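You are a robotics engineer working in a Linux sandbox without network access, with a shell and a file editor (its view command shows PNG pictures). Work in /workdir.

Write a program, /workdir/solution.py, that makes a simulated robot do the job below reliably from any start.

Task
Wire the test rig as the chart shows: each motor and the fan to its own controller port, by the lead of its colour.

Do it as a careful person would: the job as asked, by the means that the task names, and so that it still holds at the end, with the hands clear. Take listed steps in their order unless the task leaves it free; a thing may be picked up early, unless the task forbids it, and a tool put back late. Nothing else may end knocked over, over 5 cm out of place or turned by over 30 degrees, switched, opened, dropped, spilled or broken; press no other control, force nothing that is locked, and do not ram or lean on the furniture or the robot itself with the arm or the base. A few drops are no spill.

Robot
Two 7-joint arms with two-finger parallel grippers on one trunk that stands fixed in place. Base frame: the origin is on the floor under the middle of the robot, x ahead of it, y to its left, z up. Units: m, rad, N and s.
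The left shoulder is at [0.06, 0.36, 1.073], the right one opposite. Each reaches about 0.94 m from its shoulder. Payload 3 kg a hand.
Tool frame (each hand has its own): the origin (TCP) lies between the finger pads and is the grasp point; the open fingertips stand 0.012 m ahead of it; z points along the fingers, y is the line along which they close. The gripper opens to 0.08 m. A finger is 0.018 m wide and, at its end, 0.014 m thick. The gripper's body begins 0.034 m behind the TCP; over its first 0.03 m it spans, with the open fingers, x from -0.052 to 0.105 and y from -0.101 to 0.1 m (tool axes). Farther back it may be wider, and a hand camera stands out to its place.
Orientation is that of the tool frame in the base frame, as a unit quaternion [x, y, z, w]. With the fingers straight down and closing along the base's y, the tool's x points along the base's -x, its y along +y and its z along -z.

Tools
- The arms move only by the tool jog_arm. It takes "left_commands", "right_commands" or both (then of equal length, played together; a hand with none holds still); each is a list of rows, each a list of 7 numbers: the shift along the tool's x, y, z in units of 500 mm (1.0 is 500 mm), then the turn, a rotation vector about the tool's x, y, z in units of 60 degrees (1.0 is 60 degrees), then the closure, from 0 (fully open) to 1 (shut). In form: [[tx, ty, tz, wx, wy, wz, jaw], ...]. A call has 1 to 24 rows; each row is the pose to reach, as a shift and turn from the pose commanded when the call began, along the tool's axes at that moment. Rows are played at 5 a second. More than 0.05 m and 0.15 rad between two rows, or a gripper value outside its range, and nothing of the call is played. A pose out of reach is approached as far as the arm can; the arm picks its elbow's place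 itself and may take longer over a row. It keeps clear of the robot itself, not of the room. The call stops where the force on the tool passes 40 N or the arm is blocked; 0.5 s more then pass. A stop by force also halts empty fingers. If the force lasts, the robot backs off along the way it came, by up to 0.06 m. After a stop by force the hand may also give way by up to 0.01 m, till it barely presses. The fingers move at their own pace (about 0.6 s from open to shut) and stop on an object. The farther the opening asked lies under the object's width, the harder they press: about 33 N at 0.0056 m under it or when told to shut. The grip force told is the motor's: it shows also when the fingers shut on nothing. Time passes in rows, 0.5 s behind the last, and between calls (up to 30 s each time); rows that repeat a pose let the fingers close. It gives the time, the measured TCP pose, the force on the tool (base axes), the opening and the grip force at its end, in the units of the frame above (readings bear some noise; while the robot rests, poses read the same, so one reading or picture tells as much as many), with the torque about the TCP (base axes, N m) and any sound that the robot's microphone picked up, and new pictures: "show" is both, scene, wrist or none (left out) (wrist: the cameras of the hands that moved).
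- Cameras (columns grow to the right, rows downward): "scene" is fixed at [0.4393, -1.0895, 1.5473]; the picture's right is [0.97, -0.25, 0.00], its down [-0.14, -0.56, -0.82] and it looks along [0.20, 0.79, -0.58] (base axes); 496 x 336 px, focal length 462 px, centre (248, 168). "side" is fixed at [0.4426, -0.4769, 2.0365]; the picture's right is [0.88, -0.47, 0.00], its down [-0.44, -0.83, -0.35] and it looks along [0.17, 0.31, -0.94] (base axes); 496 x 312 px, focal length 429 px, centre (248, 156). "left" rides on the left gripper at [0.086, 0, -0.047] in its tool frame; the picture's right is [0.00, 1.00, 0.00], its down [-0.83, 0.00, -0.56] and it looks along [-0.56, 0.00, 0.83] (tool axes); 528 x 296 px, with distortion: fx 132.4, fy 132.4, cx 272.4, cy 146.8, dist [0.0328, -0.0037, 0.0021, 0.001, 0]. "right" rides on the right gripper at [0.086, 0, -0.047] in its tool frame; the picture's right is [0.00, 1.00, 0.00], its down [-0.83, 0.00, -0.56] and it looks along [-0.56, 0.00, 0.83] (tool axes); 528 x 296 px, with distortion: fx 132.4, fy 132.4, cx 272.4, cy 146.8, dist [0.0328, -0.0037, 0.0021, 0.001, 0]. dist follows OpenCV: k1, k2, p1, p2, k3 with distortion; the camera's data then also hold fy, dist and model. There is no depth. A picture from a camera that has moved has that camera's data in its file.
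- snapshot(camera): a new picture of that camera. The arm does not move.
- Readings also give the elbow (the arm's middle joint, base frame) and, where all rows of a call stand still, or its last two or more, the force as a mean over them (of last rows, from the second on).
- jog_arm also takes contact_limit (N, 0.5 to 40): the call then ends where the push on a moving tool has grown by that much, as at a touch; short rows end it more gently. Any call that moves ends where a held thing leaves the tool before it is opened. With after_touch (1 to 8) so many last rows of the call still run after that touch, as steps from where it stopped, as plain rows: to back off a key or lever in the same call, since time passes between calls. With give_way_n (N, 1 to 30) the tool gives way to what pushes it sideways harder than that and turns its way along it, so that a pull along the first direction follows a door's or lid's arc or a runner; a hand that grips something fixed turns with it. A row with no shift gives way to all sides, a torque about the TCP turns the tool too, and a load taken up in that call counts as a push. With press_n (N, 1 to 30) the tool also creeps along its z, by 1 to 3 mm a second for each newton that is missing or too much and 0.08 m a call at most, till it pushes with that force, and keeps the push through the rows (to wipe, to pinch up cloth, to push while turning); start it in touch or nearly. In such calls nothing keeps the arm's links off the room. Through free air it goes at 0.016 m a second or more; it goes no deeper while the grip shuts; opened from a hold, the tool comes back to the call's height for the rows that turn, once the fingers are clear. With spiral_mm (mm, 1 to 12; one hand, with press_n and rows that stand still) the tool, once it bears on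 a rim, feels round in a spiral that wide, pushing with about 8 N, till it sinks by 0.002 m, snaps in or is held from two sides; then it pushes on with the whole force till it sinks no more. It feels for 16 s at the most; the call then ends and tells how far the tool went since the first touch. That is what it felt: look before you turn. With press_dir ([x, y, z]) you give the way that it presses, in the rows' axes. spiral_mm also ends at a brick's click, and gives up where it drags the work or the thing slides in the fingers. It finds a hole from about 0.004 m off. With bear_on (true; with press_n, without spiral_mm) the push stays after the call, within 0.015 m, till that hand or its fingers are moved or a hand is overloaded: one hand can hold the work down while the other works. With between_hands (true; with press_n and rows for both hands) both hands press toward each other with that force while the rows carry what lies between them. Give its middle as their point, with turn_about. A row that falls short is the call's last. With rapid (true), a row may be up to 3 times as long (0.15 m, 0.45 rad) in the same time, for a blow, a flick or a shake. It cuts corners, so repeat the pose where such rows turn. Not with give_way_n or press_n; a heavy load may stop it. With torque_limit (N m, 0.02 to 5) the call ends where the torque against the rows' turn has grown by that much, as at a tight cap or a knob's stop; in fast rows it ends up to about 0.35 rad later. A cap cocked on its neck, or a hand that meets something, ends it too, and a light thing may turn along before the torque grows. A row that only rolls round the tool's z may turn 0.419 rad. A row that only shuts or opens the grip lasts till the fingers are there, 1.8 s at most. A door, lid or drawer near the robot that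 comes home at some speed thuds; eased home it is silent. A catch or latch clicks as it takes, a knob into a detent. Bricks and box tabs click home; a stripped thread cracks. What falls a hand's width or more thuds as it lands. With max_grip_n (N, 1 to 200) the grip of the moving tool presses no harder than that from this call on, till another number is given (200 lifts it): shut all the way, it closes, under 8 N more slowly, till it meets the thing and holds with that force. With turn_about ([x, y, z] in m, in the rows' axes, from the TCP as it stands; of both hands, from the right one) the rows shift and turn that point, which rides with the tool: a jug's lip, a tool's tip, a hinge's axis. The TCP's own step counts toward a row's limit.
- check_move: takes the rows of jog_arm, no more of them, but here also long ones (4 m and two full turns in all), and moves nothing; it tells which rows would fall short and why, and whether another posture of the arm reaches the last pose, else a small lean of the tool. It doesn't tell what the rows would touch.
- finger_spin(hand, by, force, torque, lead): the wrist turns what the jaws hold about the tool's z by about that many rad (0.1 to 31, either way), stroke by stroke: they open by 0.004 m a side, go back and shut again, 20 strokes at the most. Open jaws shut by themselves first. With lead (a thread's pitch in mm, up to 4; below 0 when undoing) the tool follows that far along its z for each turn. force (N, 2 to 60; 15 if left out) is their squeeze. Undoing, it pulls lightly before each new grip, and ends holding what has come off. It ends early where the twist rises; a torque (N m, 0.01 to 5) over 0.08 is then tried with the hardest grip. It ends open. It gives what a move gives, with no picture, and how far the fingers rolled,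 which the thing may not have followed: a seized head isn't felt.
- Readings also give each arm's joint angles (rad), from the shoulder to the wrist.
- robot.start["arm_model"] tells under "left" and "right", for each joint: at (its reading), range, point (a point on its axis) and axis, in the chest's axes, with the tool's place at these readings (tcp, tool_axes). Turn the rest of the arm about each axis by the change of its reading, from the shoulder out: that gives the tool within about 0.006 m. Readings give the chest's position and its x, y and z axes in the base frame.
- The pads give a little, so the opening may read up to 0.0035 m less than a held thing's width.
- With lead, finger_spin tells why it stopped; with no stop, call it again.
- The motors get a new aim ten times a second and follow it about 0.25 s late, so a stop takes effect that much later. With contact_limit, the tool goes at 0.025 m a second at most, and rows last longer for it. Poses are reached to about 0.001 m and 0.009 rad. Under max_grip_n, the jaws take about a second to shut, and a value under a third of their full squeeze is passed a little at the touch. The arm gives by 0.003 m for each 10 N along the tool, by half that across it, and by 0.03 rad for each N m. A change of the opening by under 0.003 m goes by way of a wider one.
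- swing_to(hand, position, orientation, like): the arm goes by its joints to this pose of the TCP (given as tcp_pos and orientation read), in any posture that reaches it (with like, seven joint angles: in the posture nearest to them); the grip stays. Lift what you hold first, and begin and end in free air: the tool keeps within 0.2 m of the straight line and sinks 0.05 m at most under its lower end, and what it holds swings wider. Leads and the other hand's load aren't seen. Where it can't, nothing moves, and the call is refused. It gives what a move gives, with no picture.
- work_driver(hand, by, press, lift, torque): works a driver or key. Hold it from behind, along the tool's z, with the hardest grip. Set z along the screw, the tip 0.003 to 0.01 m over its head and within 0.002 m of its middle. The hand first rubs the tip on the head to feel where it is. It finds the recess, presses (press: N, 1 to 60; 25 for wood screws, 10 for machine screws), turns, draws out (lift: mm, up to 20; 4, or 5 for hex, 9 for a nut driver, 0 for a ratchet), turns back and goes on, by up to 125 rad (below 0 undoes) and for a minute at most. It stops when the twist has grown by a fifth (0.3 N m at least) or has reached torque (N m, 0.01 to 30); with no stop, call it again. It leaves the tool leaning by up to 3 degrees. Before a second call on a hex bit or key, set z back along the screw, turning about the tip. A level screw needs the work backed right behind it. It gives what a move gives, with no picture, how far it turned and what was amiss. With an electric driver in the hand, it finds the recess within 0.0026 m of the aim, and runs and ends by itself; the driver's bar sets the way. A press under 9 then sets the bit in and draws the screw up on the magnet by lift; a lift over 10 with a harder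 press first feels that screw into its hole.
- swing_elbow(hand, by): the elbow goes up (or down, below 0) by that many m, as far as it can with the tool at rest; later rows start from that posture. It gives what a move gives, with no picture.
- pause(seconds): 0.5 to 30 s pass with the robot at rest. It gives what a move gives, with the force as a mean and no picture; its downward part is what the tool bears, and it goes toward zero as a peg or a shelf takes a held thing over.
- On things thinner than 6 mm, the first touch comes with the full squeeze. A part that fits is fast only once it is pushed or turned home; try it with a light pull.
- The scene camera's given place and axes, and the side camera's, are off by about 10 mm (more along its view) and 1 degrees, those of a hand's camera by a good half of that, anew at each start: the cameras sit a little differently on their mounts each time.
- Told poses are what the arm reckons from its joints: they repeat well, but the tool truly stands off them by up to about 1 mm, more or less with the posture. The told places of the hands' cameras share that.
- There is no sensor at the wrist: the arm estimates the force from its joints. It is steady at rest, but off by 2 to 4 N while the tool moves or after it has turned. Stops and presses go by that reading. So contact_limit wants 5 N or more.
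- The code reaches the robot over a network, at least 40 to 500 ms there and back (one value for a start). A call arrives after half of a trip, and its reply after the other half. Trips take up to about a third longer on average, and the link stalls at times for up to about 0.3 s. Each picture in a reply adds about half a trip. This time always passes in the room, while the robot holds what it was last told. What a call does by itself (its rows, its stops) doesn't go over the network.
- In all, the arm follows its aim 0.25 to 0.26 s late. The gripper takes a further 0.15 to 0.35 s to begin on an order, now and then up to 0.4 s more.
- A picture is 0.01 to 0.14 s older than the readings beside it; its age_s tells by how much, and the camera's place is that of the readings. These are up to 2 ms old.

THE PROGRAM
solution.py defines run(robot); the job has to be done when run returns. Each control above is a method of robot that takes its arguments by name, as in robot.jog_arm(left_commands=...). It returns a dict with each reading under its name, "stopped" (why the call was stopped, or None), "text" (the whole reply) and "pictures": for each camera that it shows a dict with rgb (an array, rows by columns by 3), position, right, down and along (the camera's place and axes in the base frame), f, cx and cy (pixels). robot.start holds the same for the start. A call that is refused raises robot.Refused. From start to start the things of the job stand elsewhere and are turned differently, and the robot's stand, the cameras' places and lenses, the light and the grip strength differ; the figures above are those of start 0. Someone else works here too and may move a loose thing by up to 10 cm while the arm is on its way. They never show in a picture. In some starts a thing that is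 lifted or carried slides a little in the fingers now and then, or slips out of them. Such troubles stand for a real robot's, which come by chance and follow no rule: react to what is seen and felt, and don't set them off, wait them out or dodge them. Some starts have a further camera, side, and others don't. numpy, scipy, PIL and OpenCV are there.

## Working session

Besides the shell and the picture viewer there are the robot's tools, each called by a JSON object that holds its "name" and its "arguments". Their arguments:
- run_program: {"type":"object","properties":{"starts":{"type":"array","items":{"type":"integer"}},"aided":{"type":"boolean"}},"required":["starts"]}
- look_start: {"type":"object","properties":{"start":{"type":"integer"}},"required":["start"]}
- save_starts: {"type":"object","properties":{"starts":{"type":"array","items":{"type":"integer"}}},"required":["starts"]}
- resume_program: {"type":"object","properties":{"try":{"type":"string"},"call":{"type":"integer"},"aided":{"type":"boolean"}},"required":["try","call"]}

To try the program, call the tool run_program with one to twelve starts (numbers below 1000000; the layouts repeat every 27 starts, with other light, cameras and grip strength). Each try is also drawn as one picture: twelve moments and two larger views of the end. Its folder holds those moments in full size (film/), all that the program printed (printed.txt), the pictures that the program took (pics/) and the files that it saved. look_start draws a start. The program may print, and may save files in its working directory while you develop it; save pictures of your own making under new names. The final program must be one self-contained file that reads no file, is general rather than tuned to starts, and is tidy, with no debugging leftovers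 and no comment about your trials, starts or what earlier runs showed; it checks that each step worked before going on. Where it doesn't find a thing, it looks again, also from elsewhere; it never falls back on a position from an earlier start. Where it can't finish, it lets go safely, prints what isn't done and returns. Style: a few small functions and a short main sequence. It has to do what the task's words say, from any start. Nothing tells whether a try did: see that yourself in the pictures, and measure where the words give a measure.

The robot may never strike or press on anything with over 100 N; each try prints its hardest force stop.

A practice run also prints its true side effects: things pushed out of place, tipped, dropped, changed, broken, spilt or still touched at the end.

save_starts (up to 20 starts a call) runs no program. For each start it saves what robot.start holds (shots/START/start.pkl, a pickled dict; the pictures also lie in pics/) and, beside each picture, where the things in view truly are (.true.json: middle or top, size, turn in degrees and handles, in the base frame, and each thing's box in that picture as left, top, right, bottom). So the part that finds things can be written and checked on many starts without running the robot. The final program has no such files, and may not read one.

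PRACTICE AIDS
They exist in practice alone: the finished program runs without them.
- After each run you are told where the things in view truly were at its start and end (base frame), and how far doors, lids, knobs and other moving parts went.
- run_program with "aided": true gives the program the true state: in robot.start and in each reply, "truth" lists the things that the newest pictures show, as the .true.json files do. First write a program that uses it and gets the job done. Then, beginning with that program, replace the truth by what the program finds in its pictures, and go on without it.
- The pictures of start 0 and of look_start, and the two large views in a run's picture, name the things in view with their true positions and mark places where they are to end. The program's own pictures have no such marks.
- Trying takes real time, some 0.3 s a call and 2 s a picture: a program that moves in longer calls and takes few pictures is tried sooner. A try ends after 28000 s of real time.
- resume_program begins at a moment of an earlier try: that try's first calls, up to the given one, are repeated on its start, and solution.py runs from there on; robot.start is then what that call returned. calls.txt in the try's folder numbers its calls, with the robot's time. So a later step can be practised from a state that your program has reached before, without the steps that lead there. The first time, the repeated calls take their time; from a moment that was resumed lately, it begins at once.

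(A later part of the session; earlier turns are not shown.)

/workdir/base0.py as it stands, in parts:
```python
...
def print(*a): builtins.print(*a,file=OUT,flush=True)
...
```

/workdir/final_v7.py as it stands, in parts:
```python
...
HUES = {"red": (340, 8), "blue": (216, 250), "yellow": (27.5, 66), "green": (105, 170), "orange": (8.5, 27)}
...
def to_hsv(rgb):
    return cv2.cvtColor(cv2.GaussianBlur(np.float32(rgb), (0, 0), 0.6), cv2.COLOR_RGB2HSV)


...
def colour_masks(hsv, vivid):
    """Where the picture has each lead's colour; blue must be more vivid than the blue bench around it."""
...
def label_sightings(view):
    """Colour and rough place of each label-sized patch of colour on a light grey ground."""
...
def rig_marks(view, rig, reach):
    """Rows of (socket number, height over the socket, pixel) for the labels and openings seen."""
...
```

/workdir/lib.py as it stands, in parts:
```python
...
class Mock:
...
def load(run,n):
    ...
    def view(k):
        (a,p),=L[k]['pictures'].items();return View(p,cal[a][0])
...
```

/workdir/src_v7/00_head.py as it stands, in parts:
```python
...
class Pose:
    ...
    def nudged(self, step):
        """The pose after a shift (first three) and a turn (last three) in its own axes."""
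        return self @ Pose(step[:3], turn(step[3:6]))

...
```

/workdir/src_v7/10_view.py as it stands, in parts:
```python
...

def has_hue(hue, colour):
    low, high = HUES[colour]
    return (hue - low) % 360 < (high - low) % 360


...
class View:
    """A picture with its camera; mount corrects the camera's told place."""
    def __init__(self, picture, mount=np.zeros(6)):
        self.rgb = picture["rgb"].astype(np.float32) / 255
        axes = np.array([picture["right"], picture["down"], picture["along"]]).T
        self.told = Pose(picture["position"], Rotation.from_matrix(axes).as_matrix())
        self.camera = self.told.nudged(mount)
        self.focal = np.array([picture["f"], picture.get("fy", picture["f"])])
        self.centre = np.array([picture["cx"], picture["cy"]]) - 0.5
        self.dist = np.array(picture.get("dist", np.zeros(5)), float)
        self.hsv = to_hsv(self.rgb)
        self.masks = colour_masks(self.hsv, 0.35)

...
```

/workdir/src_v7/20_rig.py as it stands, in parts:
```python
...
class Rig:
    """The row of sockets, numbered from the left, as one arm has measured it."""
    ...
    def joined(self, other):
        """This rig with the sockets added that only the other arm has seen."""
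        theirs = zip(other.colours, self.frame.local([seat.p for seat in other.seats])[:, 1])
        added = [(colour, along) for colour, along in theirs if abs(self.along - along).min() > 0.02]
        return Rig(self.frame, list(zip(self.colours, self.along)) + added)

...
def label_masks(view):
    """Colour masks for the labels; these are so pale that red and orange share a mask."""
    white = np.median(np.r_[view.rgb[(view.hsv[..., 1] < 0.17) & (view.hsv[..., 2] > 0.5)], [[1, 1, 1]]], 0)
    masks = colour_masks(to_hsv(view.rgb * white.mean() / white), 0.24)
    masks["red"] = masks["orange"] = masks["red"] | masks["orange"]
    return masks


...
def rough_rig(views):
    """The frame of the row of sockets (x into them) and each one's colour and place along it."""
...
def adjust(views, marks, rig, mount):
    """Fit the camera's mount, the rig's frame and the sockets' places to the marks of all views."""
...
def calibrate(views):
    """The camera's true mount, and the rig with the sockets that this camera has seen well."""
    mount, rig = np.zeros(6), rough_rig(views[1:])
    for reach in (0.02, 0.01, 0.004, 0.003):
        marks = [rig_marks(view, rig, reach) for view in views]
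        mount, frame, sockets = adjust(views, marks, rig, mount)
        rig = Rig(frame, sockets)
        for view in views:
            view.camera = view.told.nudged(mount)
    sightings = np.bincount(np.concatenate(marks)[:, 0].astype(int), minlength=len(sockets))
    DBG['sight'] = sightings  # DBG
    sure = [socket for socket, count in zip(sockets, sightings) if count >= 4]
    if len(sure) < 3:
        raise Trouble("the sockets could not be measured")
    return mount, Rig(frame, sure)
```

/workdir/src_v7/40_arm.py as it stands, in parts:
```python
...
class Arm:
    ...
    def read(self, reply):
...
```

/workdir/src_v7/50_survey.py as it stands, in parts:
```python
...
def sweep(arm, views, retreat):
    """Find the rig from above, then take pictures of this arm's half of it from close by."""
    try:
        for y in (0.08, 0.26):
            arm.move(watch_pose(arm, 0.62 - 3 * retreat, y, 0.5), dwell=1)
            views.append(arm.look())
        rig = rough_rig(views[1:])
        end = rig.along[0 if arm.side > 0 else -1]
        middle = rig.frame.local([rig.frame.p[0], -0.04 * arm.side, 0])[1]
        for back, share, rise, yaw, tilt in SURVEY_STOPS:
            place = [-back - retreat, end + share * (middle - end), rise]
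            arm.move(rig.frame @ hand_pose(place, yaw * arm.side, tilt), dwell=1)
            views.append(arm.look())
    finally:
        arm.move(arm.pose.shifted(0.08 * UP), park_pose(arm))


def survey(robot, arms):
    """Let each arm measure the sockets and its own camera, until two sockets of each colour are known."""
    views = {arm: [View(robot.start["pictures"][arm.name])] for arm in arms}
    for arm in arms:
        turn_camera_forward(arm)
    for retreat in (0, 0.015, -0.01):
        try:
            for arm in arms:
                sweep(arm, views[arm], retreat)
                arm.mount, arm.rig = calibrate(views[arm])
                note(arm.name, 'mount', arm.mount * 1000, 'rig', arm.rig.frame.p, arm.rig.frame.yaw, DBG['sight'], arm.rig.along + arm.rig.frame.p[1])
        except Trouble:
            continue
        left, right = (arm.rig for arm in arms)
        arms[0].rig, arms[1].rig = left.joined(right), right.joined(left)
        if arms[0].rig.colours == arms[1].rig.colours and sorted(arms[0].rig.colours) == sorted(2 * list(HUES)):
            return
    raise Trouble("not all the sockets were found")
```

```bash
cd /workdir && cat > sv.py <<'E'
import glob,json,cv2,os,numpy as np
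def pic(f):
    j=json.load(open(f[:-3]+'json'));j['rgb']=cv2.imread(f)[...,::-1].copy();return j
def surveys(batches=('011','012','013','017','019','020','031','034')):
    for b in batches:
        for d in sorted(glob.glob(f'runs/{b}_start*')):
            for n in ('left','right'):
                F=sorted(glob.glob(d+f'/pics/*_{n}.png'))
                if len(F)>=10: yield (d[5:],n),F
E
cat > t_cast.py <<'E'
from sv import *
from final_v7 import *
np.set_printoptions(precision=2,suppress=True,linewidth=220)
def white_of(rgb):
    s=cv2.resize(rgb,None,fx=.25,fy=.25,interpolation=cv2.INTER_AREA).reshape(-1,3)+.01
    blue=np.log(s[:,2]/s[:,0])
    bench=np.percentile(blue,80)
    ok=(blue<bench-.3)&(s.min(1)>np.maximum(.3,.65*s.max(1)))&(s.max(1)<.97)
    w=np.median(np.r_[s[ok],[[1,1,1]]],0)
    return w/w.mean(),bench,ok.mean()
rows=[];K=[]
for key,F in surveys():
    W=[white_of(cv2.imread(f)[...,::-1].astype(np.float32)/255) for f in F]
    w=np.array([np.log([x[0][0]/x[0][2],x[0][1]**2/x[0][0]/x[0][2]]) for x in W])
    rows.append([*np.median(w,0),*w.std(0),*abs(w-np.median(w,0)).max(0),np.median([x[1] for x in W]),min(x[2] for x in W),*(w[0]-np.median(w,0))]);K.append(key)
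R=np.array(rows);print(len(R));print(np.percentile(R,[0,5,25,50,75,95,100],axis=0))
o=np.argsort(R[:,0])
for i in [*o[:5],*o[-6:]]:print(K[i],R[i])
o=np.argsort(R[:,1])
for i in [*o[:3],*o[-3:]]:print(K[i],R[i])
E
time python t_cast.py; sed -n 1,60p src/30_plug.py; sed -n 95,118p src/30_plug.py
```

```text
192
[[-0.18 -0.13  0.01  0.01  0.04  0.02  0.2   0.   -0.08 -0.3 ]
 [-0.12 -0.07  0.02  0.01  0.05  0.04  0.27  0.   -0.04 -0.17]
 [-0.03 -0.02  0.03  0.02  0.07  0.07  0.33  0.03 -0.01 -0.03]
 [ 0.01  0.01  0.04  0.03  0.09  0.1   0.39  0.04  0.01 -0.01]
 [ 0.07  0.03  0.04  0.04  0.12  0.2   0.45  0.07  0.09  0.03]
 [ 0.14  0.06  0.06  0.06  0.32  0.3   0.53  0.12  0.32  0.16]
 [ 0.22  0.09  0.07  0.11  0.39  0.36  0.59  0.16  0.39  0.3 ]]
('020_start160', 'left') [-0.18  0.01  0.04  0.05  0.1   0.12  0.58  0.03 -0.01  0.01]
('013_start77', 'left') [-0.17 -0.02  0.03  0.04  0.11  0.08  0.57  0.06 -0.02  0.05]
('019_start109', 'left') [-0.17  0.03  0.04  0.01  0.16  0.02  0.56  0.1   0.01 -0.02]
('017_start108', 'right') [-0.15 -0.01  0.06  0.05  0.26  0.21  0.56  0.02  0.26 -0.03]
('020_start160', 'right') [-0.15  0.03  0.02  0.04  0.06  0.29  0.56  0.11 -0.04  0.29]
('013_start70', 'left') [ 0.16  0.04  0.03  0.03  0.1   0.06  0.29  0.03 -0.    0.  ]
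('031_start167', 'right') [0.17 0.03 0.04 0.02 0.11 0.05 0.26 0.02 0.09 0.  ]
('017_start112', 'right') [ 0.17  0.03  0.03  0.06  0.08  0.29  0.24  0.04 -0.01  0.24]
('011_start24', 'right') [ 0.18  0.09  0.06  0.03  0.23  0.12  0.24  0.    0.23 -0.12]
('013_start78', 'left') [ 0.2   0.02  0.04  0.01  0.09  0.03  0.21  0.03  0.03 -0.03]
('034_start196', 'left') [ 0.22  0.04  0.02  0.02  0.05  0.04  0.2   0.13  0.01 -0.02]
('012_start51', 'left') [-0.01 -0.13  0.03  0.05  0.12  0.2   0.36  0.03 -0.01  0.03]
('017_start114', 'left') [-0.03 -0.11  0.02  0.04  0.07  0.08  0.44  0.05 -0.01  0.02]
('017_start110', 'left') [ 0.   -0.11  0.02  0.04  0.07  0.12  0.4   0.04 -0.02  0.07]
('019_start116', 'right') [ 0.01  0.08  0.04  0.03  0.09  0.07  0.41  0.06  0.02 -0.01]
('013_start78', 'right') [ 0.06  0.08  0.04  0.02  0.1   0.06  0.36  0.04  0.03 -0.02]
('011_start24', 'right') [ 0.18  0.09  0.06  0.03  0.23  0.12  0.24  0.    0.23 -0.12]
# ---------------------------------------------------------------- plugs

def block(back, front, back_section, front_section):
    """The six faces (corners anticlockwise from outside) of a block that runs along x."""
    corners = np.array([[x, y * width / 2, z * height / 2]
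                        for x, (width, height) in ((back, back_section), (front, front_section))
                        for y in (-1, 1) for z in (-1, 1)])
    return corners[[[0, 1, 3, 2], [4, 6, 7, 5], [0, 4, 5, 1], [2, 3, 7, 6], [0, 2, 6, 4], [1, 5, 7, 3]]]


def lattice(xs, ys, zs):
    return np.stack(np.meshgrid(xs, ys, zs, indexing="ij"), -1).reshape(-1, 3)


# A plug's frame: the middle of its coloured body, x towards the metal tip, y across its width.
BODY = block(-0.0125, 0.0125, (PLUG_WIDTH, PLUG_HEIGHT), (PLUG_WIDTH, PLUG_HEIGHT))
TIP = block(0.0125, PLUG_NOSE, (0.012, 0.0055), (0.012, 0.0055))
BOOT = block(-PLUG_NOSE, -0.0125, (0.005, 0.003), (0.008, 0.005))
FACES = np.concatenate([BODY, TIP, BOOT])


class Patch:
    """The part of a view around a plug, to be compared with drawings of that plug."""

    def __init__(self, view, hidden, plug, blur):
        self.view, self.blur = view, blur
        outline = view.project(plug.place(FACES)).reshape(-1, 2)
        low, high = (outline.min(0) - 8).astype(int), (outline.max(0) + 9).astype(int)
        grid = np.dstack(np.meshgrid(*map(np.arange, low, high))).astype(np.float32)
        self.shape, self.pixels = grid.shape[:2], grid.reshape(-1, 2).T
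        rgb = cv2.remap(view.rgb, grid, None, cv2.INTER_NEAREST)
        self.visible = cv2.remap(np.float32(1 - hidden), grid, None, cv2.INTER_NEAREST)[..., None]
        rgb = (rgb - 0.5 * rgb.mean(2, keepdims=True)) * self.visible
        cover = self.cover(plug)
        self.core = cover[:, :12].sum(1) > 0.02
        outside = (cover.sum(1) < 0.02).reshape(*self.shape, 1) * self.visible
        spread = sum(weight * cv2.GaussianBlur(np.dstack([rgb * outside, outside]), (0, 0), sigma)
                     for weight, sigma in ((1, 1.2), (1e-3, 5)))
        self.ground = (spread[..., :3] / (spread[..., 3:] + 1e-9)).reshape(-1, 3)[self.core]
        self.share = cv2.GaussianBlur(self.visible, (0, 0), blur).reshape(-1, 1)[self.core]
        self.seen = cv2.GaussianBlur(rgb, (0, 0), blur).reshape(-1, 3)[self.core]

    def cover(self, plug):
        """How much of each pixel each face of the plug covers."""
        corners = self.view.project(plug.place(FACES))
        edges = np.roll(corners, -1, 1) - corners
        facing = edges[:, 0, 0] * edges[:, 1, 1] < edges[:, 0, 1] * edges[:, 1, 0]
        inward = edges[facing][..., ::-1] * [1, -1] / np.linalg.norm(edges[facing], axis=2, keepdims=True)
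        inside = np.clip(inward @ self.pixels - (inward * corners[facing]).sum(2, keepdims=True), -0.5, 0.5)
        cover = np.zeros((len(FACES), self.pixels.shape[1]), np.float32)
        cover[facing] = np.maximum(inside[:, :2] + inside[:, 2:], 0).prod(1)
        body, tip, boot = cover[:6], cover[6:12], cover[12:]
        for part, in_front in ((tip, facing[1]), (boot, facing[0])):
            near, far = (part, body) if in_front else (body, part)
            far *= np.clip((1 - near.sum(0)) / (far.sum(0) + 1e-6), 0, 1)
        image = cv2.GaussianBlur(cover.T.reshape(*self.shape, -1), (0, 0), 0.55) * self.visible
        return cv2.GaussianBlur(image, (0, 0), self.blur).reshape(-1, len(FACES))

    def misfit(self, plug):
        """The picture less a drawing of the plug in the colours that suit it best."""
    bulk = cv2.GaussianBlur(view.sample(view.lead(colour), grid), (0, 0), 5)
    peaks = (bulk == cv2.dilate(bulk, np.ones((13, 13)))) & (bulk > 0.45) & (bulk < 0.995)
    return [place for place in grid[peaks] if view.sees(place + [[-0.016, 0, 0], [0.016, 0, 0.003]]).all()]


def rough_plug(view, colour, place):
    """The flat-lying pose near a place that has colour on the body, a bright tip and a dark boot."""
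    tint = cv2.GaussianBlur(view.lead(colour), (0, 0), 0.6)
    hidden = view.others(colour)
    bright, light = np.where(hidden, 0.45, view.rgb.min(2)), np.where(hidden, 0.35, view.rgb.max(2))
    probes = [(tint, 1.0, lattice([-0.0105, -0.005, 0, 0.005, 0.0105], [-0.006, 0, 0.006], [0, 0.005])),
              (tint, -1.0, lattice([-0.01, -0.005, 0, 0.005, 0.01], [-0.012, 0.012], [0.002])),
              (bright, 1.5, lattice([0.0165, 0.019], [-0.004, 0, 0.004], [0.003])),
              (light, -0.7, lattice([-0.016, -0.019], [-0.001, 0.001], [0.002]))]
    shifts = place + lattice(*[np.arange(-0.0045, 0.005, 0.0015)] * 2, [0])
    turns = np.array([turn(yaw * UP) for yaw in np.arange(0, 2 * np.pi, 0.13)])
    score = 0
    for image, weight, points in probes:
        grid = (points @ turns.transpose(0, 2, 1))[:, None] + shifts[None, :, None]
        score = score + weight * view.sample(image, grid.reshape(-1, len(points), 3)).mean(1)
    best_turn, best_shift = divmod(score.argmax(), len(shifts))
    return Pose(shifts[best_shift], turns[best_turn]), score.max()


real	1m49.689s
user	1m22.398s
sys	0m14.322s
```

```bash
cd /workdir && cat > t_cast2.py <<'E'
from sv import *
from final_v7 import *
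import pickle
np.set_printoptions(precision=2,suppress=True,linewidth=220)
if not os.path.exists('small.pkl'):
    D={key:np.array([cv2.resize(cv2.imread(f)[...,::-1],None,fx=.25,fy=.25,interpolation=cv2.INTER_AREA) for f in F[:10]+F[10::3]]) for key,F in surveys()}
    pickle.dump(D,open('small.pkl','wb'))
D=pickle.load(open('small.pkl','rb'))
def white_of(s,pc,lo,hi,g,mn):
    s=s.reshape(-1,3)/255+.004
    r,gr,b=np.log(s.T)
    blue=b-r;green=2*gr-r-b
    bench=blue>np.percentile(blue,pc)
    ok=(abs(blue-np.median(blue[bench])+lo)<hi)&(abs(green-np.median(green[bench])+.05)<g)&(s.min(1)>mn)&(s.max(1)<.97)
    w=np.median(np.r_[s[ok]/s[ok].mean(1,keepdims=True),[[1,1,1]]],0)
    return w,np.median(blue[bench]),np.median(green[bench]),ok.mean()
for par in [(60,.42,.15,.15,.3),(60,.42,.2,.2,.35),(70,.45,.18,.18,.3)]:
  rows=[];K=[]
  for key,S in D.items():
    W=[white_of(s,*par) for s in S]
    w=np.array([np.log([x[0][0]/x[0][2],x[0][1]**2/x[0][0]/x[0][2]]) for x in W])
    rows.append([*np.median(w,0),*w.std(0),*abs(w-np.median(w,0)).max(0),np.median([x[1] for x in W])+np.median(w[:,0]),np.median([x[2] for x in W])-np.median(w[:,1]),min(x[3] for x in W),*(w[0]-np.median(w,0))]);K.append(key)
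  R=np.array(rows);print(par);print(np.percentile(R,[0,5,50,95,100],axis=0))
E
time python t_cast2.py
```

```text
(60, 0.42, 0.15, 0.15, 0.3)
[[-0.19 -0.1   0.01  0.01  0.03  0.01  0.32  0.    0.   -0.03 -0.08]
 [-0.14 -0.04  0.02  0.01  0.04  0.02  0.35  0.02  0.   -0.02 -0.04]
 [-0.01  0.01  0.03  0.02  0.07  0.04  0.39  0.04  0.05  0.02 -0.02]
 [ 0.11  0.06  0.06  0.03  0.25  0.07  0.42  0.07  0.14  0.25  0.03]
 [ 0.18  0.08  0.08  0.05  0.32  0.09  0.44  0.08  0.18  0.32  0.05]]
(60, 0.42, 0.2, 0.2, 0.35)
[[-0.2  -0.1   0.01  0.01  0.03  0.02  0.31 -0.    0.   -0.03 -0.09]
 [-0.14 -0.04  0.02  0.01  0.04  0.02  0.34  0.01  0.01 -0.01 -0.04]
 [-0.02  0.01  0.03  0.01  0.07  0.03  0.39  0.04  0.04  0.02 -0.02]
 [ 0.1   0.06  0.05  0.03  0.21  0.07  0.42  0.06  0.13  0.21  0.03]
 [ 0.18  0.08  0.09  0.05  0.31  0.09  0.44  0.07  0.16  0.31  0.05]]
(70, 0.45, 0.18, 0.18, 0.3)
[[-0.19 -0.1   0.01  0.01  0.03  0.02  0.34  0.    0.01 -0.05 -0.05]
 [-0.14 -0.04  0.02  0.01  0.04  0.02  0.37  0.02  0.03 -0.02 -0.04]
 [-0.01  0.01  0.03  0.02  0.06  0.04  0.4   0.04  0.07  0.01 -0.02]
 [ 0.11  0.06  0.04  0.03  0.09  0.07  0.43  0.07  0.15  0.04 -0.01]
 [ 0.18  0.08  0.08  0.05  0.31  0.09  0.46  0.09  0.19  0.31  0.  ]]
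real	0m50.370s
user	0m48.469s
sys	0m0.992s
```

```bash
cd /workdir && cat > t_cast3.py <<'E'
from sv import *
from final_v7 import *
import pickle
np.set_printoptions(precision=2,suppress=True,linewidth=220)
def colour_cast(rgb):
    pixels = cv2.resize(rgb, None, fx=0.25, fy=0.25, interpolation=cv2.INTER_AREA).reshape(-1, 3) + 0.004
    tints = pixels / pixels.mean(1, keepdims=True)
    blue = tints[:, 2] - tints[:, 0]
    grey = (blue < np.percentile(blue, 90) - 0.28) & (pixels.min(1) > 0.3) & (abs(tints - 1) < [.2,0.08,.2]).all(1)
    return np.median(np.r_[tints[grey], [[1, 1, 1]]], 0)
def conf(M,ref):
    # ref: label image of components with their true colour
    out=np.zeros((3,4))
    for i in range(3):
        for j,c in enumerate(('red','orange','yellow')): out[i,j]=(M[c][ref==i+1]).sum()
        out[i,3]=(ref==i+1).sum()
    return out
if __name__=='__main__':
  res={}
  for key,F in surveys():
    C=np.zeros((3,3,4));FP=np.zeros((3,5));W=[]
    for f in F[1:10:2]+F[10::5]:
        rgb=cv2.imread(f)[...,::-1].astype(np.float32)/255;w=colour_cast(rgb);W.append(w)
        H=[to_hsv(rgb),to_hsv(np.minimum(rgb*w[0]/w,1)),None];H[2]=H[0].copy();H[2][...,1]=H[1][...,1]
        Ms=[colour_masks(h,.35) for h in H]
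        warm=np.uint8((H[1][...,1]>.5)&((H[1][...,0]<66)|(H[1][...,0]>340))&(H[1][...,2]>.2))
        n,lab,st,_=cv2.connectedComponentsWithStats(warm);ref=np.zeros_like(warm)
        cnt=np.array([np.bincount(lab.ravel(),(Ms[0][c]+Ms[1][c]).ravel(),n) for c in('red','orange','yellow')]).T
        cls=np.where((st[:,4]>150)&(cnt.max(1)>.7*cnt.sum(1)),cnt.argmax(1)+1,0);cls[0]=0
        ref=cls[lab]
        far=cv2.dilate(np.uint8(cv2.medianBlur(np.uint8((H[1][...,1]>.55)&(H[1][...,2]>.2)),3)),None,iterations=4)==0
        for k,M in enumerate(Ms):
            C[k]+=conf(M,ref);FP[k]+=[M[c][far].sum() for c in HUES]
    W=np.log(W);res[key]=(C,FP/len(W),np.median(W[:,0]-W[:,2]),np.ptp(W[:,0]-W[:,2]))
  pickle.dump(res,open('cast3.pkl','wb'))
E
time python t_cast3.py; python - <<'E'
import pickle,numpy as np
np.set_printoptions(precision=2,suppress=True,linewidth=220)
R=pickle.load(open('cast3.pkl','rb'));K=list(R)
C=np.array([r[0] for r in R.values()]);FP=np.array([r[1] for r in R.values()]);w=np.array([r[2] for r in R.values()])
print('ptp',np.percentile([r[3] for r in R.values()],[50,95,100]))
for k in range(3):
    e=100*(1-np.array([C[:,k,i,i]/(C[:,k,i,3]+1) for i in range(3)]).T);e[C[:,k,:,3]<1000]=0
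    print(k,'miss% r,o,y mean',e.mean(0),'p95',np.percentile(e,95,axis=0),'max',e.max(0),'FP med',np.median(FP[:,k],0).round(),'max',FP[:,k].max(0).round())
o=np.argsort(w)
for i in [*o[:3],*o[-4:]]:print(K[i],round(w[i],2),FP[i,0].round(),FP[i,1].round())
E
```

```text
ptp [0.08 0.13 0.16]
0 miss% r,o,y mean [0.23 1.09 0.34] p95 [0.75 4.69 1.96] max [ 8.68 11.54  5.59] FP med [ 79.  25. 112. 257.  41.] max [325. 199. 393. 582. 375.]
1 miss% r,o,y mean [0.16 1.   0.3 ] p95 [0.25 4.46 1.83] max [ 8.68 11.77  5.58] FP med [ 93.  26. 114. 267.  40.] max [292. 197. 371. 592. 310.]
2 miss% r,o,y mean [0.23 1.09 0.37] p95 [0.75 4.69 2.08] max [ 8.68 11.54  5.59] FP med [ 83.  25. 114. 263.  34.] max [296. 214. 371. 597. 311.]
('020_start160', 'left') -0.19 [102.  82.  48. 197.   5.] [227.  70.  89. 200.  12.]
('013_start77', 'left') -0.19 [79. 26. 57. 29.  5.] [215.  18.  92.  33.  15.]
('017_start108', 'right') -0.18 [ 12.  29.  40. 231.  19.] [ 10.  15.  72. 239.  51.]
('031_start167', 'right') 0.15 [  8.   3. 342. 432. 334.] [ 31.  14. 270. 487. 145.]
('011_start24', 'right') 0.16 [ 33.  32. 193. 383. 161.] [ 36.  39. 123. 408.  86.]
('034_start196', 'left') 0.17 [139.  89. 251. 212.  79.] [120.  87. 162. 267.  25.]
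('013_start78', 'left') 0.19 [251. 143. 252. 198. 375.] [192. 142. 127. 270.  11.]
real	2m36.212s
user	2m26.270s
sys	0m9.208s
```

```bash
cd /workdir && python - <<'E'
import re
def sub(f,a,b):
    s=open(f).read();assert s.count(a)==1,(f,a);open(f,'w').write(s.replace(a,b))
sub('src/10_view.py','''def has_hue(hue, colour):''','''def without_cast(rgb):
    """The picture with its grey things made neutral; they are told from the bench by being less blue."""
    pixels = cv2.resize(rgb, None, fx=0.25, fy=0.25, interpolation=cv2.INTER_AREA).reshape(-1, 3) + 0.004
    tints = pixels / pixels.mean(1, keepdims=True)
    blue = tints[:, 2] - tints[:, 0]
    pale = (pixels.min(1) > 0.3) & (abs(tints - 1) < [0.2, 0.08, 0.2]).all(1)
    cast = np.median(np.r_[tints[pale & (blue < np.percentile(blue, 90) - 0.28)], [[1, 1, 1]]], 0)
    return np.minimum(rgb * cast[0] / cast, 1)


def has_hue(hue, colour):''')
sub('src/10_view.py','self.hsv = to_hsv(self.rgb)','self.hsv = to_hsv(without_cast(self.rgb))')
sub('src/20_rig.py','''    white = np.median(np.r_[view.rgb[(view.hsv[..., 1] < 0.17) & (view.hsv[..., 2] > 0.5)], [[1, 1, 1]]], 0)
    masks = colour_masks(to_hsv(view.rgb * white.mean() / white), 0.24)
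''','''    masks = colour_masks(view.hsv, 0.24)
''')
sub('src/50_survey.py','''        left, right = (arm.rig for arm in arms)
        arms[0].rig, arms[1].rig = left.joined(right), right.joined(left)
        if arms[0].rig.colours == arms[1].rig.colours and sorted(arms[0].rig.colours) == sorted(2 * list(HUES)):
            return
''','''        left, right = arms[0].rig.joined(arms[1].rig), arms[1].rig.joined(arms[0].rig)
        colours = left.colours[:len(HUES)] + right.colours[len(HUES):]     # each arm knows its own half best
        if len(left.seats) == len(right.seats) and sorted(colours) == sorted(2 * list(HUES)):
            left.colours = right.colours = colours
            arms[0].rig, arms[1].rig = left, right
            return
''')
E
python mkfinal.py final_v8.py; grep -n "\.rig\b" src/40_arm.py src/90_job.py | head -20; sed -n '/^def run/,$p' src/90_job.py
cat > t_sv8.py <<'E'
import sys,importlib,pickle
from sv import *
from multiprocessing import Pool
M=importlib.import_module(sys.argv[1]);extra=float(sys.argv[2]);batches=sys.argv[3].split(',')
cv2.setNumThreads(1)
R=pickle.load(open('cast3.pkl','rb'))
def one(a):
    key,F=a;P=[pic(f) for f in F[:10]]
    if extra:
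        c=extra-R[key][2];g=np.random.default_rng(int(key[0].split('start')[1])).uniform(-.03,.03)
        for p in P:p['rgb']=np.clip(p['rgb']*np.exp([c/2,g,-c/2]),0,255).astype(np.uint8)
    try:
        V=[M.View(p) for p in P];r2=M.rough_rig(V[1:3]);m,r=M.calibrate(V)
        return key,(''.join(c[0] for c in r2.colours),''.join(c[0] for c in r.colours),np.array([s.p for s in r.seats]),m)
    except M.Trouble as e: return key,None
if __name__=='__main__':
    with Pool(2) as p: out=dict(p.map(one,list(surveys(batches)),1))
    pickle.dump(out,open(f'sv_{sys.argv[1]}_{extra}.pkl','wb'))
    full='rbrbygoygo';n=0
    for k,b in out.items():
        ok=b and (full.startswith(b[1]) and b[0][0]=='r' if k[1]=='left' else full.endswith(b[1]) and b[0][-1]=='o') and len(b[1])>=6
        if not ok:print(k,b and b[:2])
    print(len(out),'mean n',np.mean([len(b[1]) for b in out.values() if b]))
E
export OMP_NUM_THREADS=1 OPENBLAS_NUM_THREADS=1; time python t_sv8.py final_v8 0 011,012,013,017,019,020,031,034
```

```text
unused set()
undefined set()
long lines [] lines 1369
src/40_arm.py:71:        self.mount, self.rig, self.posture = np.zeros(6), None, None
src/90_job.py:12:        self.arms, self.rig = arms, arms[0].rig
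src/90_job.py:13:        self.sockets = set(range(len(self.rig.seats)))
src/90_job.py:26:            self.filled = filled_sockets(self.views, self.rig) & set(self.tries)
src/90_job.py:30:                    sightings[colour] += loose_plugs(view, self.rig, self.filled | were_filled, colour)
src/90_job.py:31:                plugs = best_plugs(sightings[colour], len(self.rig.pair(colour) - self.filled), least_score)
src/90_job.py:32:                self.errands += errands_for(self.rig, self.filled, colour, plugs)
src/90_job.py:55:        seat = self.rig.seats[errand.socket]
src/90_job.py:62:        begun = 2 * len(self.rig.pair(errand.colour) & self.filled) + (errand.socket == self.laid_ready)
src/90_job.py:72:                + 10 * max(0, 0.12 + self.rig.seats[errand.socket].local(errand.plug.p)[0]))
src/90_job.py:84:        ends = {socket: self.rig.seats[socket] for socket in self.filled}
src/90_job.py:89:            for other in self.rig.pair(self.rig.colours[socket]) & set(ends) - {socket}:
src/90_job.py:90:                yield Errand(self.rig, socket, None, ends[other], hidden=True)
src/90_job.py:113:                           and can_visit(arm, self.filled, grip.hand, arm.rig.seats[errand.socket] @ HOLD))
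src/90_job.py:121:            middle = errand.plug.p[1] + self.rig.seats[errand.socket].p[1]
src/90_job.py:125:                return arm, replace(errand, rig=arm.rig)
src/90_job.py:133:            errand.plug = measure_plug(views, arm.rig, self.filled, errand.colour, errand.plug.p)
src/90_job.py:155:        note('CHECK' if socket in self.filled else 'STEP', arm.name, self.rig.colours[socket], socket, 't', arm.reply['time_s'], [(e.socket, ''.join(c[0] for c in e.lies_on), round(float(self.cost(e)), 1), round(float(self.cost(replace(e, aside=True))), 1)) for e in self.errands])
src/90_job.py:169:        tell(self.rig.colours[socket])
src/90_job.py:181:            arm = max(self.arms, key=lambda arm: arm.side * self.rig.seats[socket].p[1])
def run(robot):
    arms = [Arm(robot, "left"), Arm(robot, "right")]
    undone = list(HUES)
    try:
        boot(robot, arms) or survey(robot, arms)
        job = Job(arms)
        keep(job)
        job.look_over()
        while undone := job.undone():
            if job.filled == job.sockets:
                job.try_latches()
            else:
                job.wire_one()
            job.look_over()
        note('END', job.tries.total() - 10)
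    except Trouble as trouble:
        print(f"Not wired: {', '.join(undone)} ({trouble}).")
        note('GAVE UP', undone, trouble)
    for arm in arms:
        arm.move(park_pose(arm))
Still running in the background as job /tmp/bash_jobs.1000/7bb1bbb69e2b (pid 12011).
```

```bash
cd /workdir && tail -n 12 /tmp/bash_jobs.1000/7bb1bbb69e2b/stdout; cat /tmp/bash_jobs.1000/7bb1bbb69e2b/stderr; export OMP_NUM_THREADS=1 OPENBLAS_NUM_THREADS=1; for x in 0.28 -0.28; do python t_sv8.py final_v8 $x 020,031,034; done
```

```text
        print(f"Not wired: {', '.join(undone)} ({trouble}).")
        note('GAVE UP', undone, trouble)
    for arm in arms:
        arm.move(park_pose(arm))
('011_start25', 'right') ('rbrbygoyg', 'rbrbygoygo')
('019_start133', 'right') ('rbrbygoyg', 'rbrbygoygo')
('020_start130', 'left') ('rbrbygo', 'rbrby')
('020_start138', 'right') ('brbygoygo', 'rygoygo')
('020_start160', 'right') ('rbrbygoyg', 'rbrbygoygo')
('031_start172', 'right') ('rbrbygoygo', 'rrbygoygo')
('034_start214', 'right') ('rbrbygoyg', 'rbrbygoygo')
192 mean n 8.447916666666666

real	11m15.558s
user	21m53.606s
sys	0m2.320s
('020_start130', 'left') ('rbrbygo', 'rbrby')
('020_start160', 'right') ('rbrbygoyg', 'rbrbygoygo')
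('031_start164', 'left') ('rbrbygo', 'rbrby')
('031_start188', 'left') ('rbrbygoy', 'rbrbyo')
('034_start214', 'right') ('rbrbygoyg', 'rbrbygoygo')
72 mean n 8.208333333333334
('020_start130', 'left') ('rbrbygo', 'rbrby')
('020_start130', 'right') ('rbrbygoygo', 'brbygoyg')
('020_start158', 'right') ('rbrbygoygo', 'rrbygoygo')
('020_start160', 'right') ('rbrbygoyg', 'rbrbygoygo')
('031_start177', 'right') ('rbrbygoygo', 'rbrbygoyg')
('031_start186', 'right') ('brbygoygo', 'brygoygo')
('034_start214', 'right') ('rbrbygoyg', 'rbrbygoygo')
72 mean n 7.972222222222222
```

```bash
cd /workdir && cat > t_end.py <<'E'
from sv import *
import final_v7 as A, final_v8 as B
rows=[]
for d in ('020_start130','031_start177','020_start160','034_start214','019_start133'):
    F=sorted(glob.glob(f'runs/{d}/pics/*_right.png'))[:10]
    for M in (A,B):
        V=[M.View(pic(f)) for f in F];r=M.rough_rig(V[1:]);e=r.seats[-1].p
        s=[sum(np.linalg.norm((p-e)[:2])<.03 and c=='orange' for c,p in M.label_sightings(v)) for v in V[1:]]
        m,r=M.calibrate(V)
        print(d,M.__name__,*s,np.bincount(np.concatenate([M.rig_marks(v,r,.003) for v in V])[:,0].astype(int)))
    rows.append(np.hstack([cv2.imread(F[i])[:110,200:480] for i in (2,3,4)]))
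cv2.imwrite('v/a.png',cv2.resize(np.vstack(rows),None,fx=2,fy=2,interpolation=cv2.INTER_CUBIC))
E
python t_end.py
```

```text
020_start130 final_v7 0 1 1 1 0 0 0 0 0 [4 5 8 9 8 8 7 7 6 5]
020_start130 final_v8 0 1 1 1 0 0 0 0 0 [4 5 8 9 8 8 7 7 6 5]
031_start177 final_v7 1 1 1 1 0 0 0 0 0 [ 6  5 12 12 12 11 10  9  8]
031_start177 final_v8 1 1 1 1 0 0 0 0 0 [ 6  5  8 12 12 12 11 10  9  8]
020_start160 final_v7 0 0 1 0 0 0 0 0 0 [ 5  8 12 13 15 14 11 14 11  8]
020_start160 final_v8 0 0 1 0 0 0 0 0 0 [ 5  8 12 13 15 14 11 14 11  8]
034_start214 final_v7 0 0 1 0 0 0 0 0 0 [ 5  6 10 12 13 13 11 12 11  9]
034_start214 final_v8 0 0 1 0 0 0 0 0 0 [ 5  6 10 12 13 13 11 12 11  9]
019_start133 final_v7 0 0 1 1 0 0 0 0 0 [ 6  7 11 12 14 14 14 12 11  9]
019_start133 final_v8 0 0 1 0 0 0 0 0 0 [ 6  7 11 12 14 14 14 12 11  9]
```

View /workdir/v/a.png

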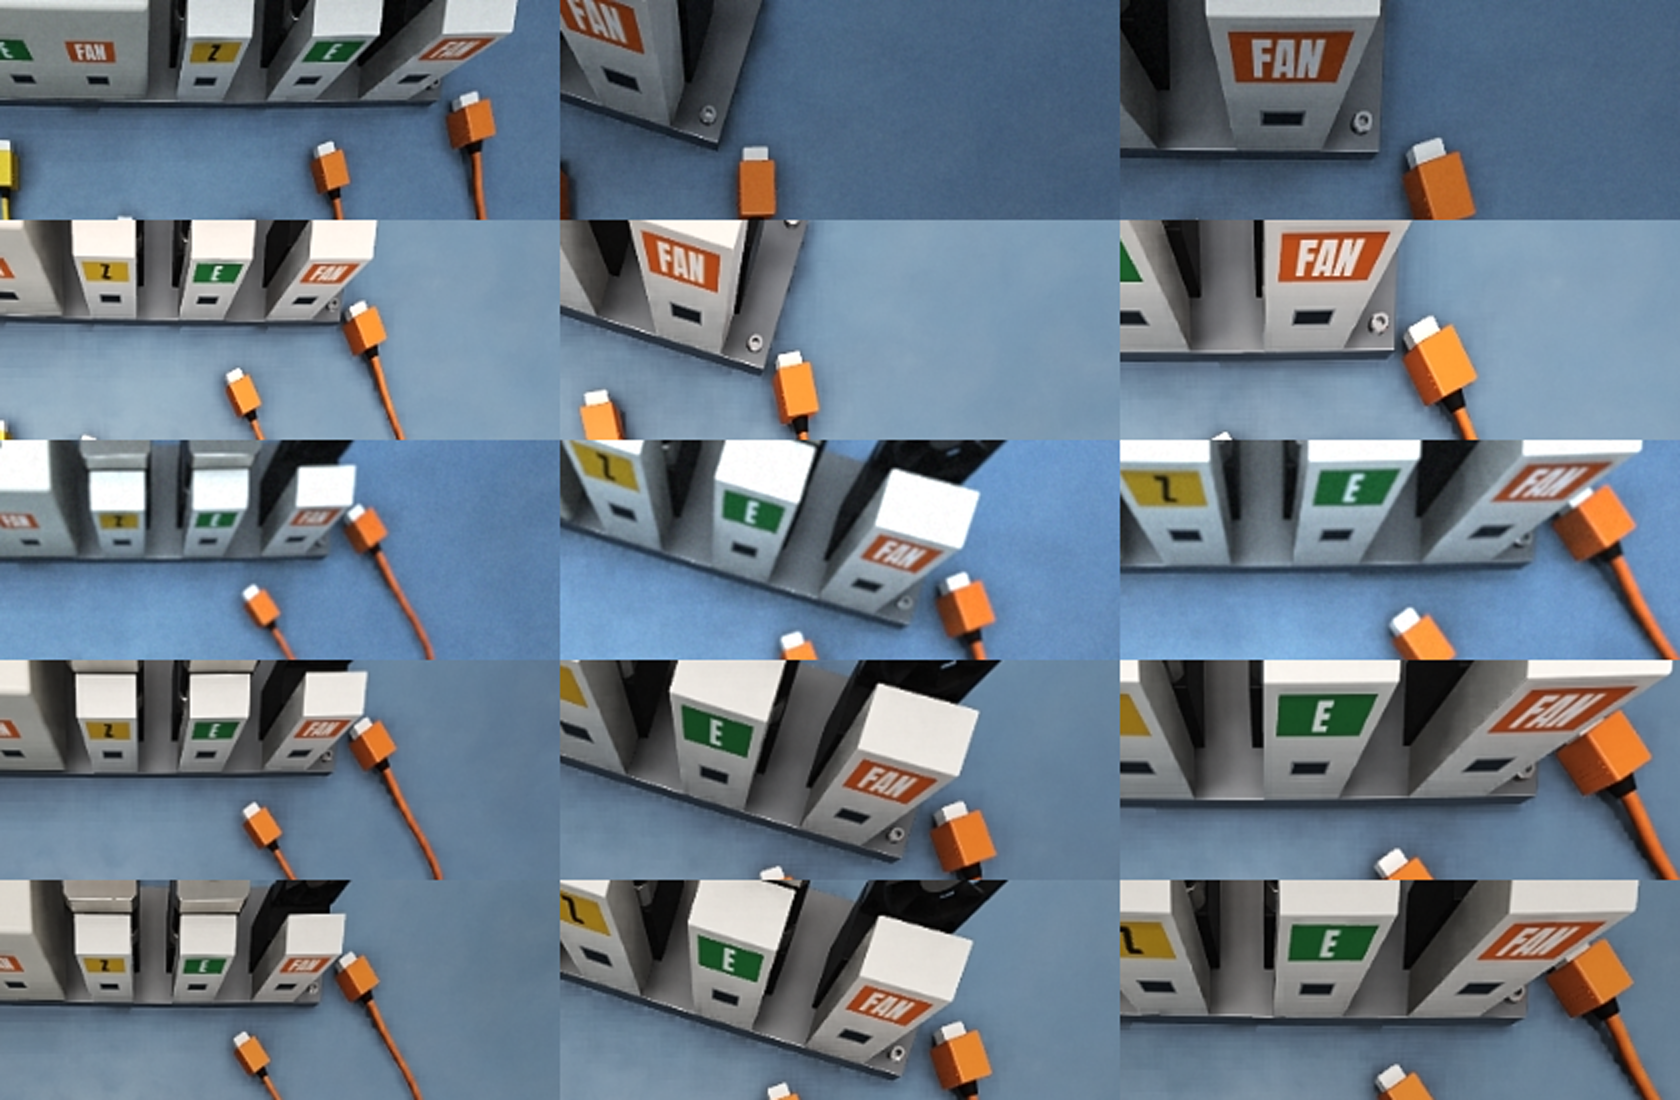

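```bash
cd /workdir && cat > t_end2.py <<'E'
from sv import *
import pickle
import final_v8 as M
np.set_printoptions(precision=3,suppress=True,linewidth=220)
R=pickle.load(open('cast3.pkl','rb'))
for d,n,extra in (('020_start130','right',-.28),('031_start177','right',-.28),('020_start130','left',0),('020_start138','right',0)):
    F=sorted(glob.glob(f'runs/{d}/pics/*_{n}.png'))[:10];P=[pic(f) for f in F]
    if extra:
        c=extra-R[d,n][2];g=np.random.default_rng(int(d.split('start')[1])).uniform(-.03,.03)
        for p in P:p['rgb']=np.clip(p['rgb']*np.exp([c/2,g,-c/2]),0,255).astype(np.uint8)
    V=[M.View(p) for p in P];r=M.rough_rig(V[1:]);print(d,n,''.join(c[0] for c in r.colours),r.frame.p,r.along+r.frame.p[1])
    print('  gainB',np.array([np.median(M.without_cast(v.rgb)[...,2]/(v.rgb[...,2]+1e-6)) for v in V]))
    for v in V[1:]: print('    ',' '.join(f'{c[0]}{p[1]*1e3:.0f}/{p[0]*1e3:.0f}' for c,p in sorted(M.label_sightings(v),key=lambda s:-s[1][1]) if p[0]>.75))
    mount=np.zeros(6)
    for reach in (0.02, 0.01, 0.004, 0.003):
        marks = [M.rig_marks(view, r, reach) for view in V]
        mount, frame, sockets = M.adjust(V, marks, r, mount)
        r = M.Rig(frame, sockets)
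        for view in V: view.camera = view.told.nudged(mount)
        print('  ',np.bincount(np.concatenate(marks)[:, 0].astype(int), minlength=len(sockets)),mount*1e3)
E
python t_end2.py
```

```text
020_start130 right rbrbygoygo [ 0.806 -0.199  0.77 ] [ 0.119  0.049 -0.013 -0.071 -0.132 -0.19  -0.251 -0.302 -0.381 -0.429]
  gainB [0.733 0.766 0.764 0.726 0.728 0.741 0.762 0.76  0.8   0.8  ]
     r121/808 b43/808 r-33/807 b-86/807 y-140/806 g-193/806 o-247/806 y-324/805
     b54/807 r-13/808 b-66/808 y-120/808 g-173/807 o-226/807 y-303/807 g-375/806 o-448/806
     o-418/809
     y-278/804 g-344/807 o-429/807
     g-158/805 o-211/807 y-301/806 g-387/805
     r-13/808 b-75/807 y-137/807 g-199/806 o-254/804
     r117/807 b29/807 r-58/806 b-114/805
     b58/797 r-9/800 b-68/800 y-128/799 g-187/798
     y-269/875
   [2 2 3 4 4 3 1 2 2 2] [ 10.531 -15.493  16.158   3.982  -3.652  -7.49 ]
   [2 2 4 3 3 3 3 3 2 2] [ 1.083 -2.992 17.414 -1.324 -1.24  -7.135]
   [4 5 8 7 6 7 6 7 6 3] [ 0.598 -4.225 16.698 -3.053 -2.689 -7.541]
   [3 5 8 7 6 7 5 7 6 3] [-0.215 -3.871 16.741 -3.01  -2.364 -7.474]
031_start177 right rbrbygoygo [ 0.805 -0.071  0.77 ] [ 0.177  0.1    0.034 -0.018 -0.072 -0.124 -0.168 -0.238 -0.308 -0.37 ]
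  gainB [0.745 0.763 0.761 0.744 0.743 0.75  0.759 0.766 0.779 0.808]
     r176/808 b102/807 r28/806 b-22/805 y-73/804 g-123/804 o-173/803 y-244/802 g-311/801 o-371/799
     r39/808 b-11/808 y-62/807 g-112/807 o-164/806 y-237/805 g-305/804 o-372/803
     o-362/805
     y-223/807 g-297/806 o-370/805
     g-108/806 o-159/806 y-238/804 g-311/803
     r39/807 b-16/806 y-71/805 g-124/804 o-178/803 y-239/799
     r177/807 b97/806 r21/804 b-32/803 y-85/802 g-124/799
     r34/806 b-18/805 y-72/805 g-126/804
     y-238/802
   [2 2 3 6 6 5 5 4 2 3] [ 1.755  3.092  6.666 -1.778  9.285 -9.955]
   [2 2 2 6 6 5 4 3 2 1] [ 1.791  3.325  7.373 -1.632  9.857 -8.617]
   [ 3  5  7 11 12 11 10  9  8  0] [ 1.446  3.571  7.38  -1.666  9.658 -8.588]
   [ 4  5  7 11 12 11  8 10  7  0] [ 1.488  3.624  7.534 -1.331  9.523 -8.6  ]
020_start130 left rbrbygo [0.793 0.115 0.77 ] [ 0.11   0.037 -0.033 -0.083 -0.13  -0.18  -0.217]
  gainB [0.937 0.953 0.936 0.922 0.923 0.938 0.968 0.987 0.988 0.994]
     r110/792 b38/792 r-33/793 b-82/793 y-131/793 g-179/793 o-217/791
     r105/793 b35/793 r-30/792
     r110/793 b38/792
     r109/793 b35/794 r-32/792
     r112/794 b37/794 r-37/794
     r115/793 b40/793 r-33/793 b-83/793 y-129/792
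     r116/792 b42/792 r-30/793 b-80/792 y-130/793 g-180/793
     b36/795 r-38/795 b-88/796 y-125/793
     b-2/871 r-38/793 y-136/793
   [7 7 5 3 2 1 0] [-1.948 -5.295  3.702  2.427  3.243  4.041]
   [6 7 5 3 2 1 0] [-1.995 -5.299  3.787  2.258  3.655  4.18 ]
   [13 15 12  8  5  3  0] [-1.927 -5.011  3.953  4.809  2.871  4.54 ]
   [13 15 12  8  5  3  0] [-1.968 -5.01   3.878  4.76   3.009  4.713]
020_start138 right brbygoygo [ 0.791 -0.22   0.77 ] [ 0.224  0.162  0.112  0.067  0.021 -0.025 -0.093 -0.157 -0.22 ]
  gainB [0.998 0.987 0.977 0.973 0.975 0.98  0.99  0.992 1.012 1.009]
     b229/791 r162/791 b116/791 y69/791 g22/791 o-23/791 y-90/791 g-152/790 o-214/790
     y56/789 g18/791 o-28/791 y-96/791 g-159/791 o-221/791
     g-161/791 o-221/791
     y-99/792 g-160/792 o-220/791
     o-30/792 y-95/792 g-155/792 o-214/791
     b108/791 y67/792 g21/792 o-24/792 y-88/792 g-148/792
     b218/790 r163/792 b117/792 y72/792 g27/792 o-18/792 y-81/792
     b108/791 y65/792 g19/791 o-26/791 y-92/791
     y-69/862 y-95/793
   [0 2 2 3 5 4 7 5 5] [-1.704  3.615 -7.159  7.826  7.901  4.63 ]
   [0 2 0 3 5 6 8 5 5] [-1.969  3.666 -6.984  8.288  8.442  5.137]
   [ 0  5  0  8 12 14 16 13 12] [-1.92   4.359 -5.912 10.921  8.742  5.546]
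   [ 0  5  0  8 12 14 16 13 12] [-1.888  4.524 -5.807 11.374  8.753  5.405]
```

```bash
cd /workdir && python - <<'E'
def sub(f,a,b):
    s=open(f).read();assert s.count(a)==1,(f,a);open(f,'w').write(s.replace(a,b))
sub('src/20_rig.py','''    mount, rig = np.zeros(6), rough_rig(views[1:])
    for reach in (0.02, 0.01, 0.004, 0.003):
        marks = [rig_marks(view, rig, reach) for view in views]
        mount, frame, sockets = adjust(views, marks, rig, mount)
        rig = Rig(frame, sockets)
''','''    mount, frame, sockets = np.zeros(6), None, None
    for reach in (0.02, 0.01, 0.008, 0.004, 0.003):
        rig = rough_rig(views[1:]) if reach > 0.006 else Rig(frame, sockets)
        marks = [rig_marks(view, rig, reach) for view in views]
        mount, frame, sockets = adjust(views, marks, rig, mount)
''')
sub('src/50_survey.py','for y in (0.08, 0.26):','for y in (0.08, 0.23, 0.38):')
E
cp sv_final_v8_0.0.pkl sv_old.pkl; python mkfinal.py final_v8.py; export OMP_NUM_THREADS=1 OPENBLAS_NUM_THREADS=1; (python t_sv8.py final_v8 0 011,012,013,017,019,020,031,034;for x in 0.28 -0.28; do python t_sv8.py final_v8 $x 020,031,034; done) > a.txt 2>&1; cat a.txt
```

```text
unused set()
undefined set()
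long lines [] lines 1369
Still running in the background as job /tmp/bash_jobs.1000/c8599b3547f7 (pid 12142).
```

```bash
cd /workdir && cat a.txt; python - <<'E'
import pickle,numpy as np
np.set_printoptions(precision=2,suppress=True,linewidth=220)
A=pickle.load(open('sv_old.pkl','rb'))
for t in ('0.0','0.28','-0.28'):
    B=pickle.load(open(f'sv_final_v8_{t}.pkl','rb'));E={}
    for k,b in B.items():
        s=slice(0,5) if k[1]=='left' else slice(-5,None)
        E[k]=np.r_[abs(b[2][s]-A[k][2][s]).max(0),abs(b[3]-A[k][3])[:3]]*1e3
    e=np.array(list(E.values()));print(t,np.percentile(e,[50,95,100],axis=0))
    print([(k,v) for k,v in E.items() if v.max()>.9])
E
```

```text
('011_start25', 'right') ('rbrbygoyg', 'rbrbygoygo')
('019_start133', 'right') ('rbrbygoyg', 'rbrbygoygo')
('020_start130', 'left') ('rbrbygo', 'rbrby')
('020_start160', 'right') ('rbrbygoyg', 'rbrbygoygo')
('034_start214', 'right') ('rbrbygoyg', 'rbrbygoygo')
192 mean n 8.489583333333334
('020_start130', 'left') ('rbrbygo', 'rbrby')
('020_start160', 'right') ('rbrbygoyg', 'rbrbygoygo')
('031_start164', 'left') ('rbrbygo', 'rbrby')
('031_start188', 'left') ('rbrbygoy', 'rbrbyo')
('034_start214', 'right') ('rbrbygoyg', 'rbrbygoygo')
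72 mean n 8.25
('020_start130', 'left') ('rbrbygo', 'rbrby')
('020_start130', 'right') ('rbrbygoygo', 'brbygoyg')
('020_start160', 'right') ('rbrbygoyg', 'rbrbygoygo')
('034_start214', 'right') ('rbrbygoyg', 'brbygoygo')
72 mean n 8.041666666666666
0.0 [[0.   0.   0.   0.   0.   0.  ]
 [0.04 0.03 0.03 0.04 0.04 0.04]
 [0.13 0.11 0.07 0.2  0.19 0.08]]
[]
0.28 [[0.13 0.11 0.23 0.05 0.22 0.44]
 [0.29 0.25 0.5  0.16 0.46 0.76]
 [0.73 0.56 0.92 0.23 0.64 1.14]]
[(('034_start203', 'left'), array([0.73, 0.39, 0.92, 0.06, 0.64, 1.14]))]
-0.28 [[ 0.17  0.2   0.27  0.06  0.25  0.51]
 [ 0.69  0.58  0.91  0.39  0.65  1.05]
 [ 1.17 61.8   1.8   7.02  1.28  2.06]]
[(('020_start129', 'left'), array([0.19, 0.13, 0.63, 0.04, 0.42, 0.98])), (('020_start130', 'right'), array([ 1.17, 61.8 ,  0.19,  7.02,  1.28,  0.14])), (('020_start138', 'right'), array([0.39, 0.18, 0.61, 0.03, 0.64, 1.02])), (('031_start163', 'left'), array([0.19, 0.26, 0.59, 0.03, 0.34, 0.93])), (('031_start166', 'left'), array([0.15, 0.17, 0.61, 0.08, 0.37, 0.99])), (('031_start166', 'right'), array([0.16, 0.27, 0.6 , 0.14, 0.47, 1.04])), (('031_start168', 'left'), array([0.23, 0.58, 1.07, 0.42, 0.33, 1.45])), (('031_start168', 'right'), array([0.15, 0.21, 0.61, 0.07, 0.44, 1.03])), (('031_start171', 'right'), array([0.52, 0.25, 0.96, 0.09, 0.27, 1.19])), (('034_start197', 'left'), array([0.9 , 0.37, 1.8 , 0.4 , 0.66, 2.06])), (('034_start197', 'right'), array([0.56, 0.49, 0.87, 0.21, 0.22, 0.96])), (('034_start207', 'right'), array([0.17, 0.09, 0.65, 0.05, 0.45, 1.05])), (('034_start212', 'left'), array([0.39, 0.25, 0.49, 0.22, 0.41, 0.9 ])), (('034_start214', 'right'), array([0.82, 0.55, 0.98, 0.37, 0.65, 1.05]))]
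```

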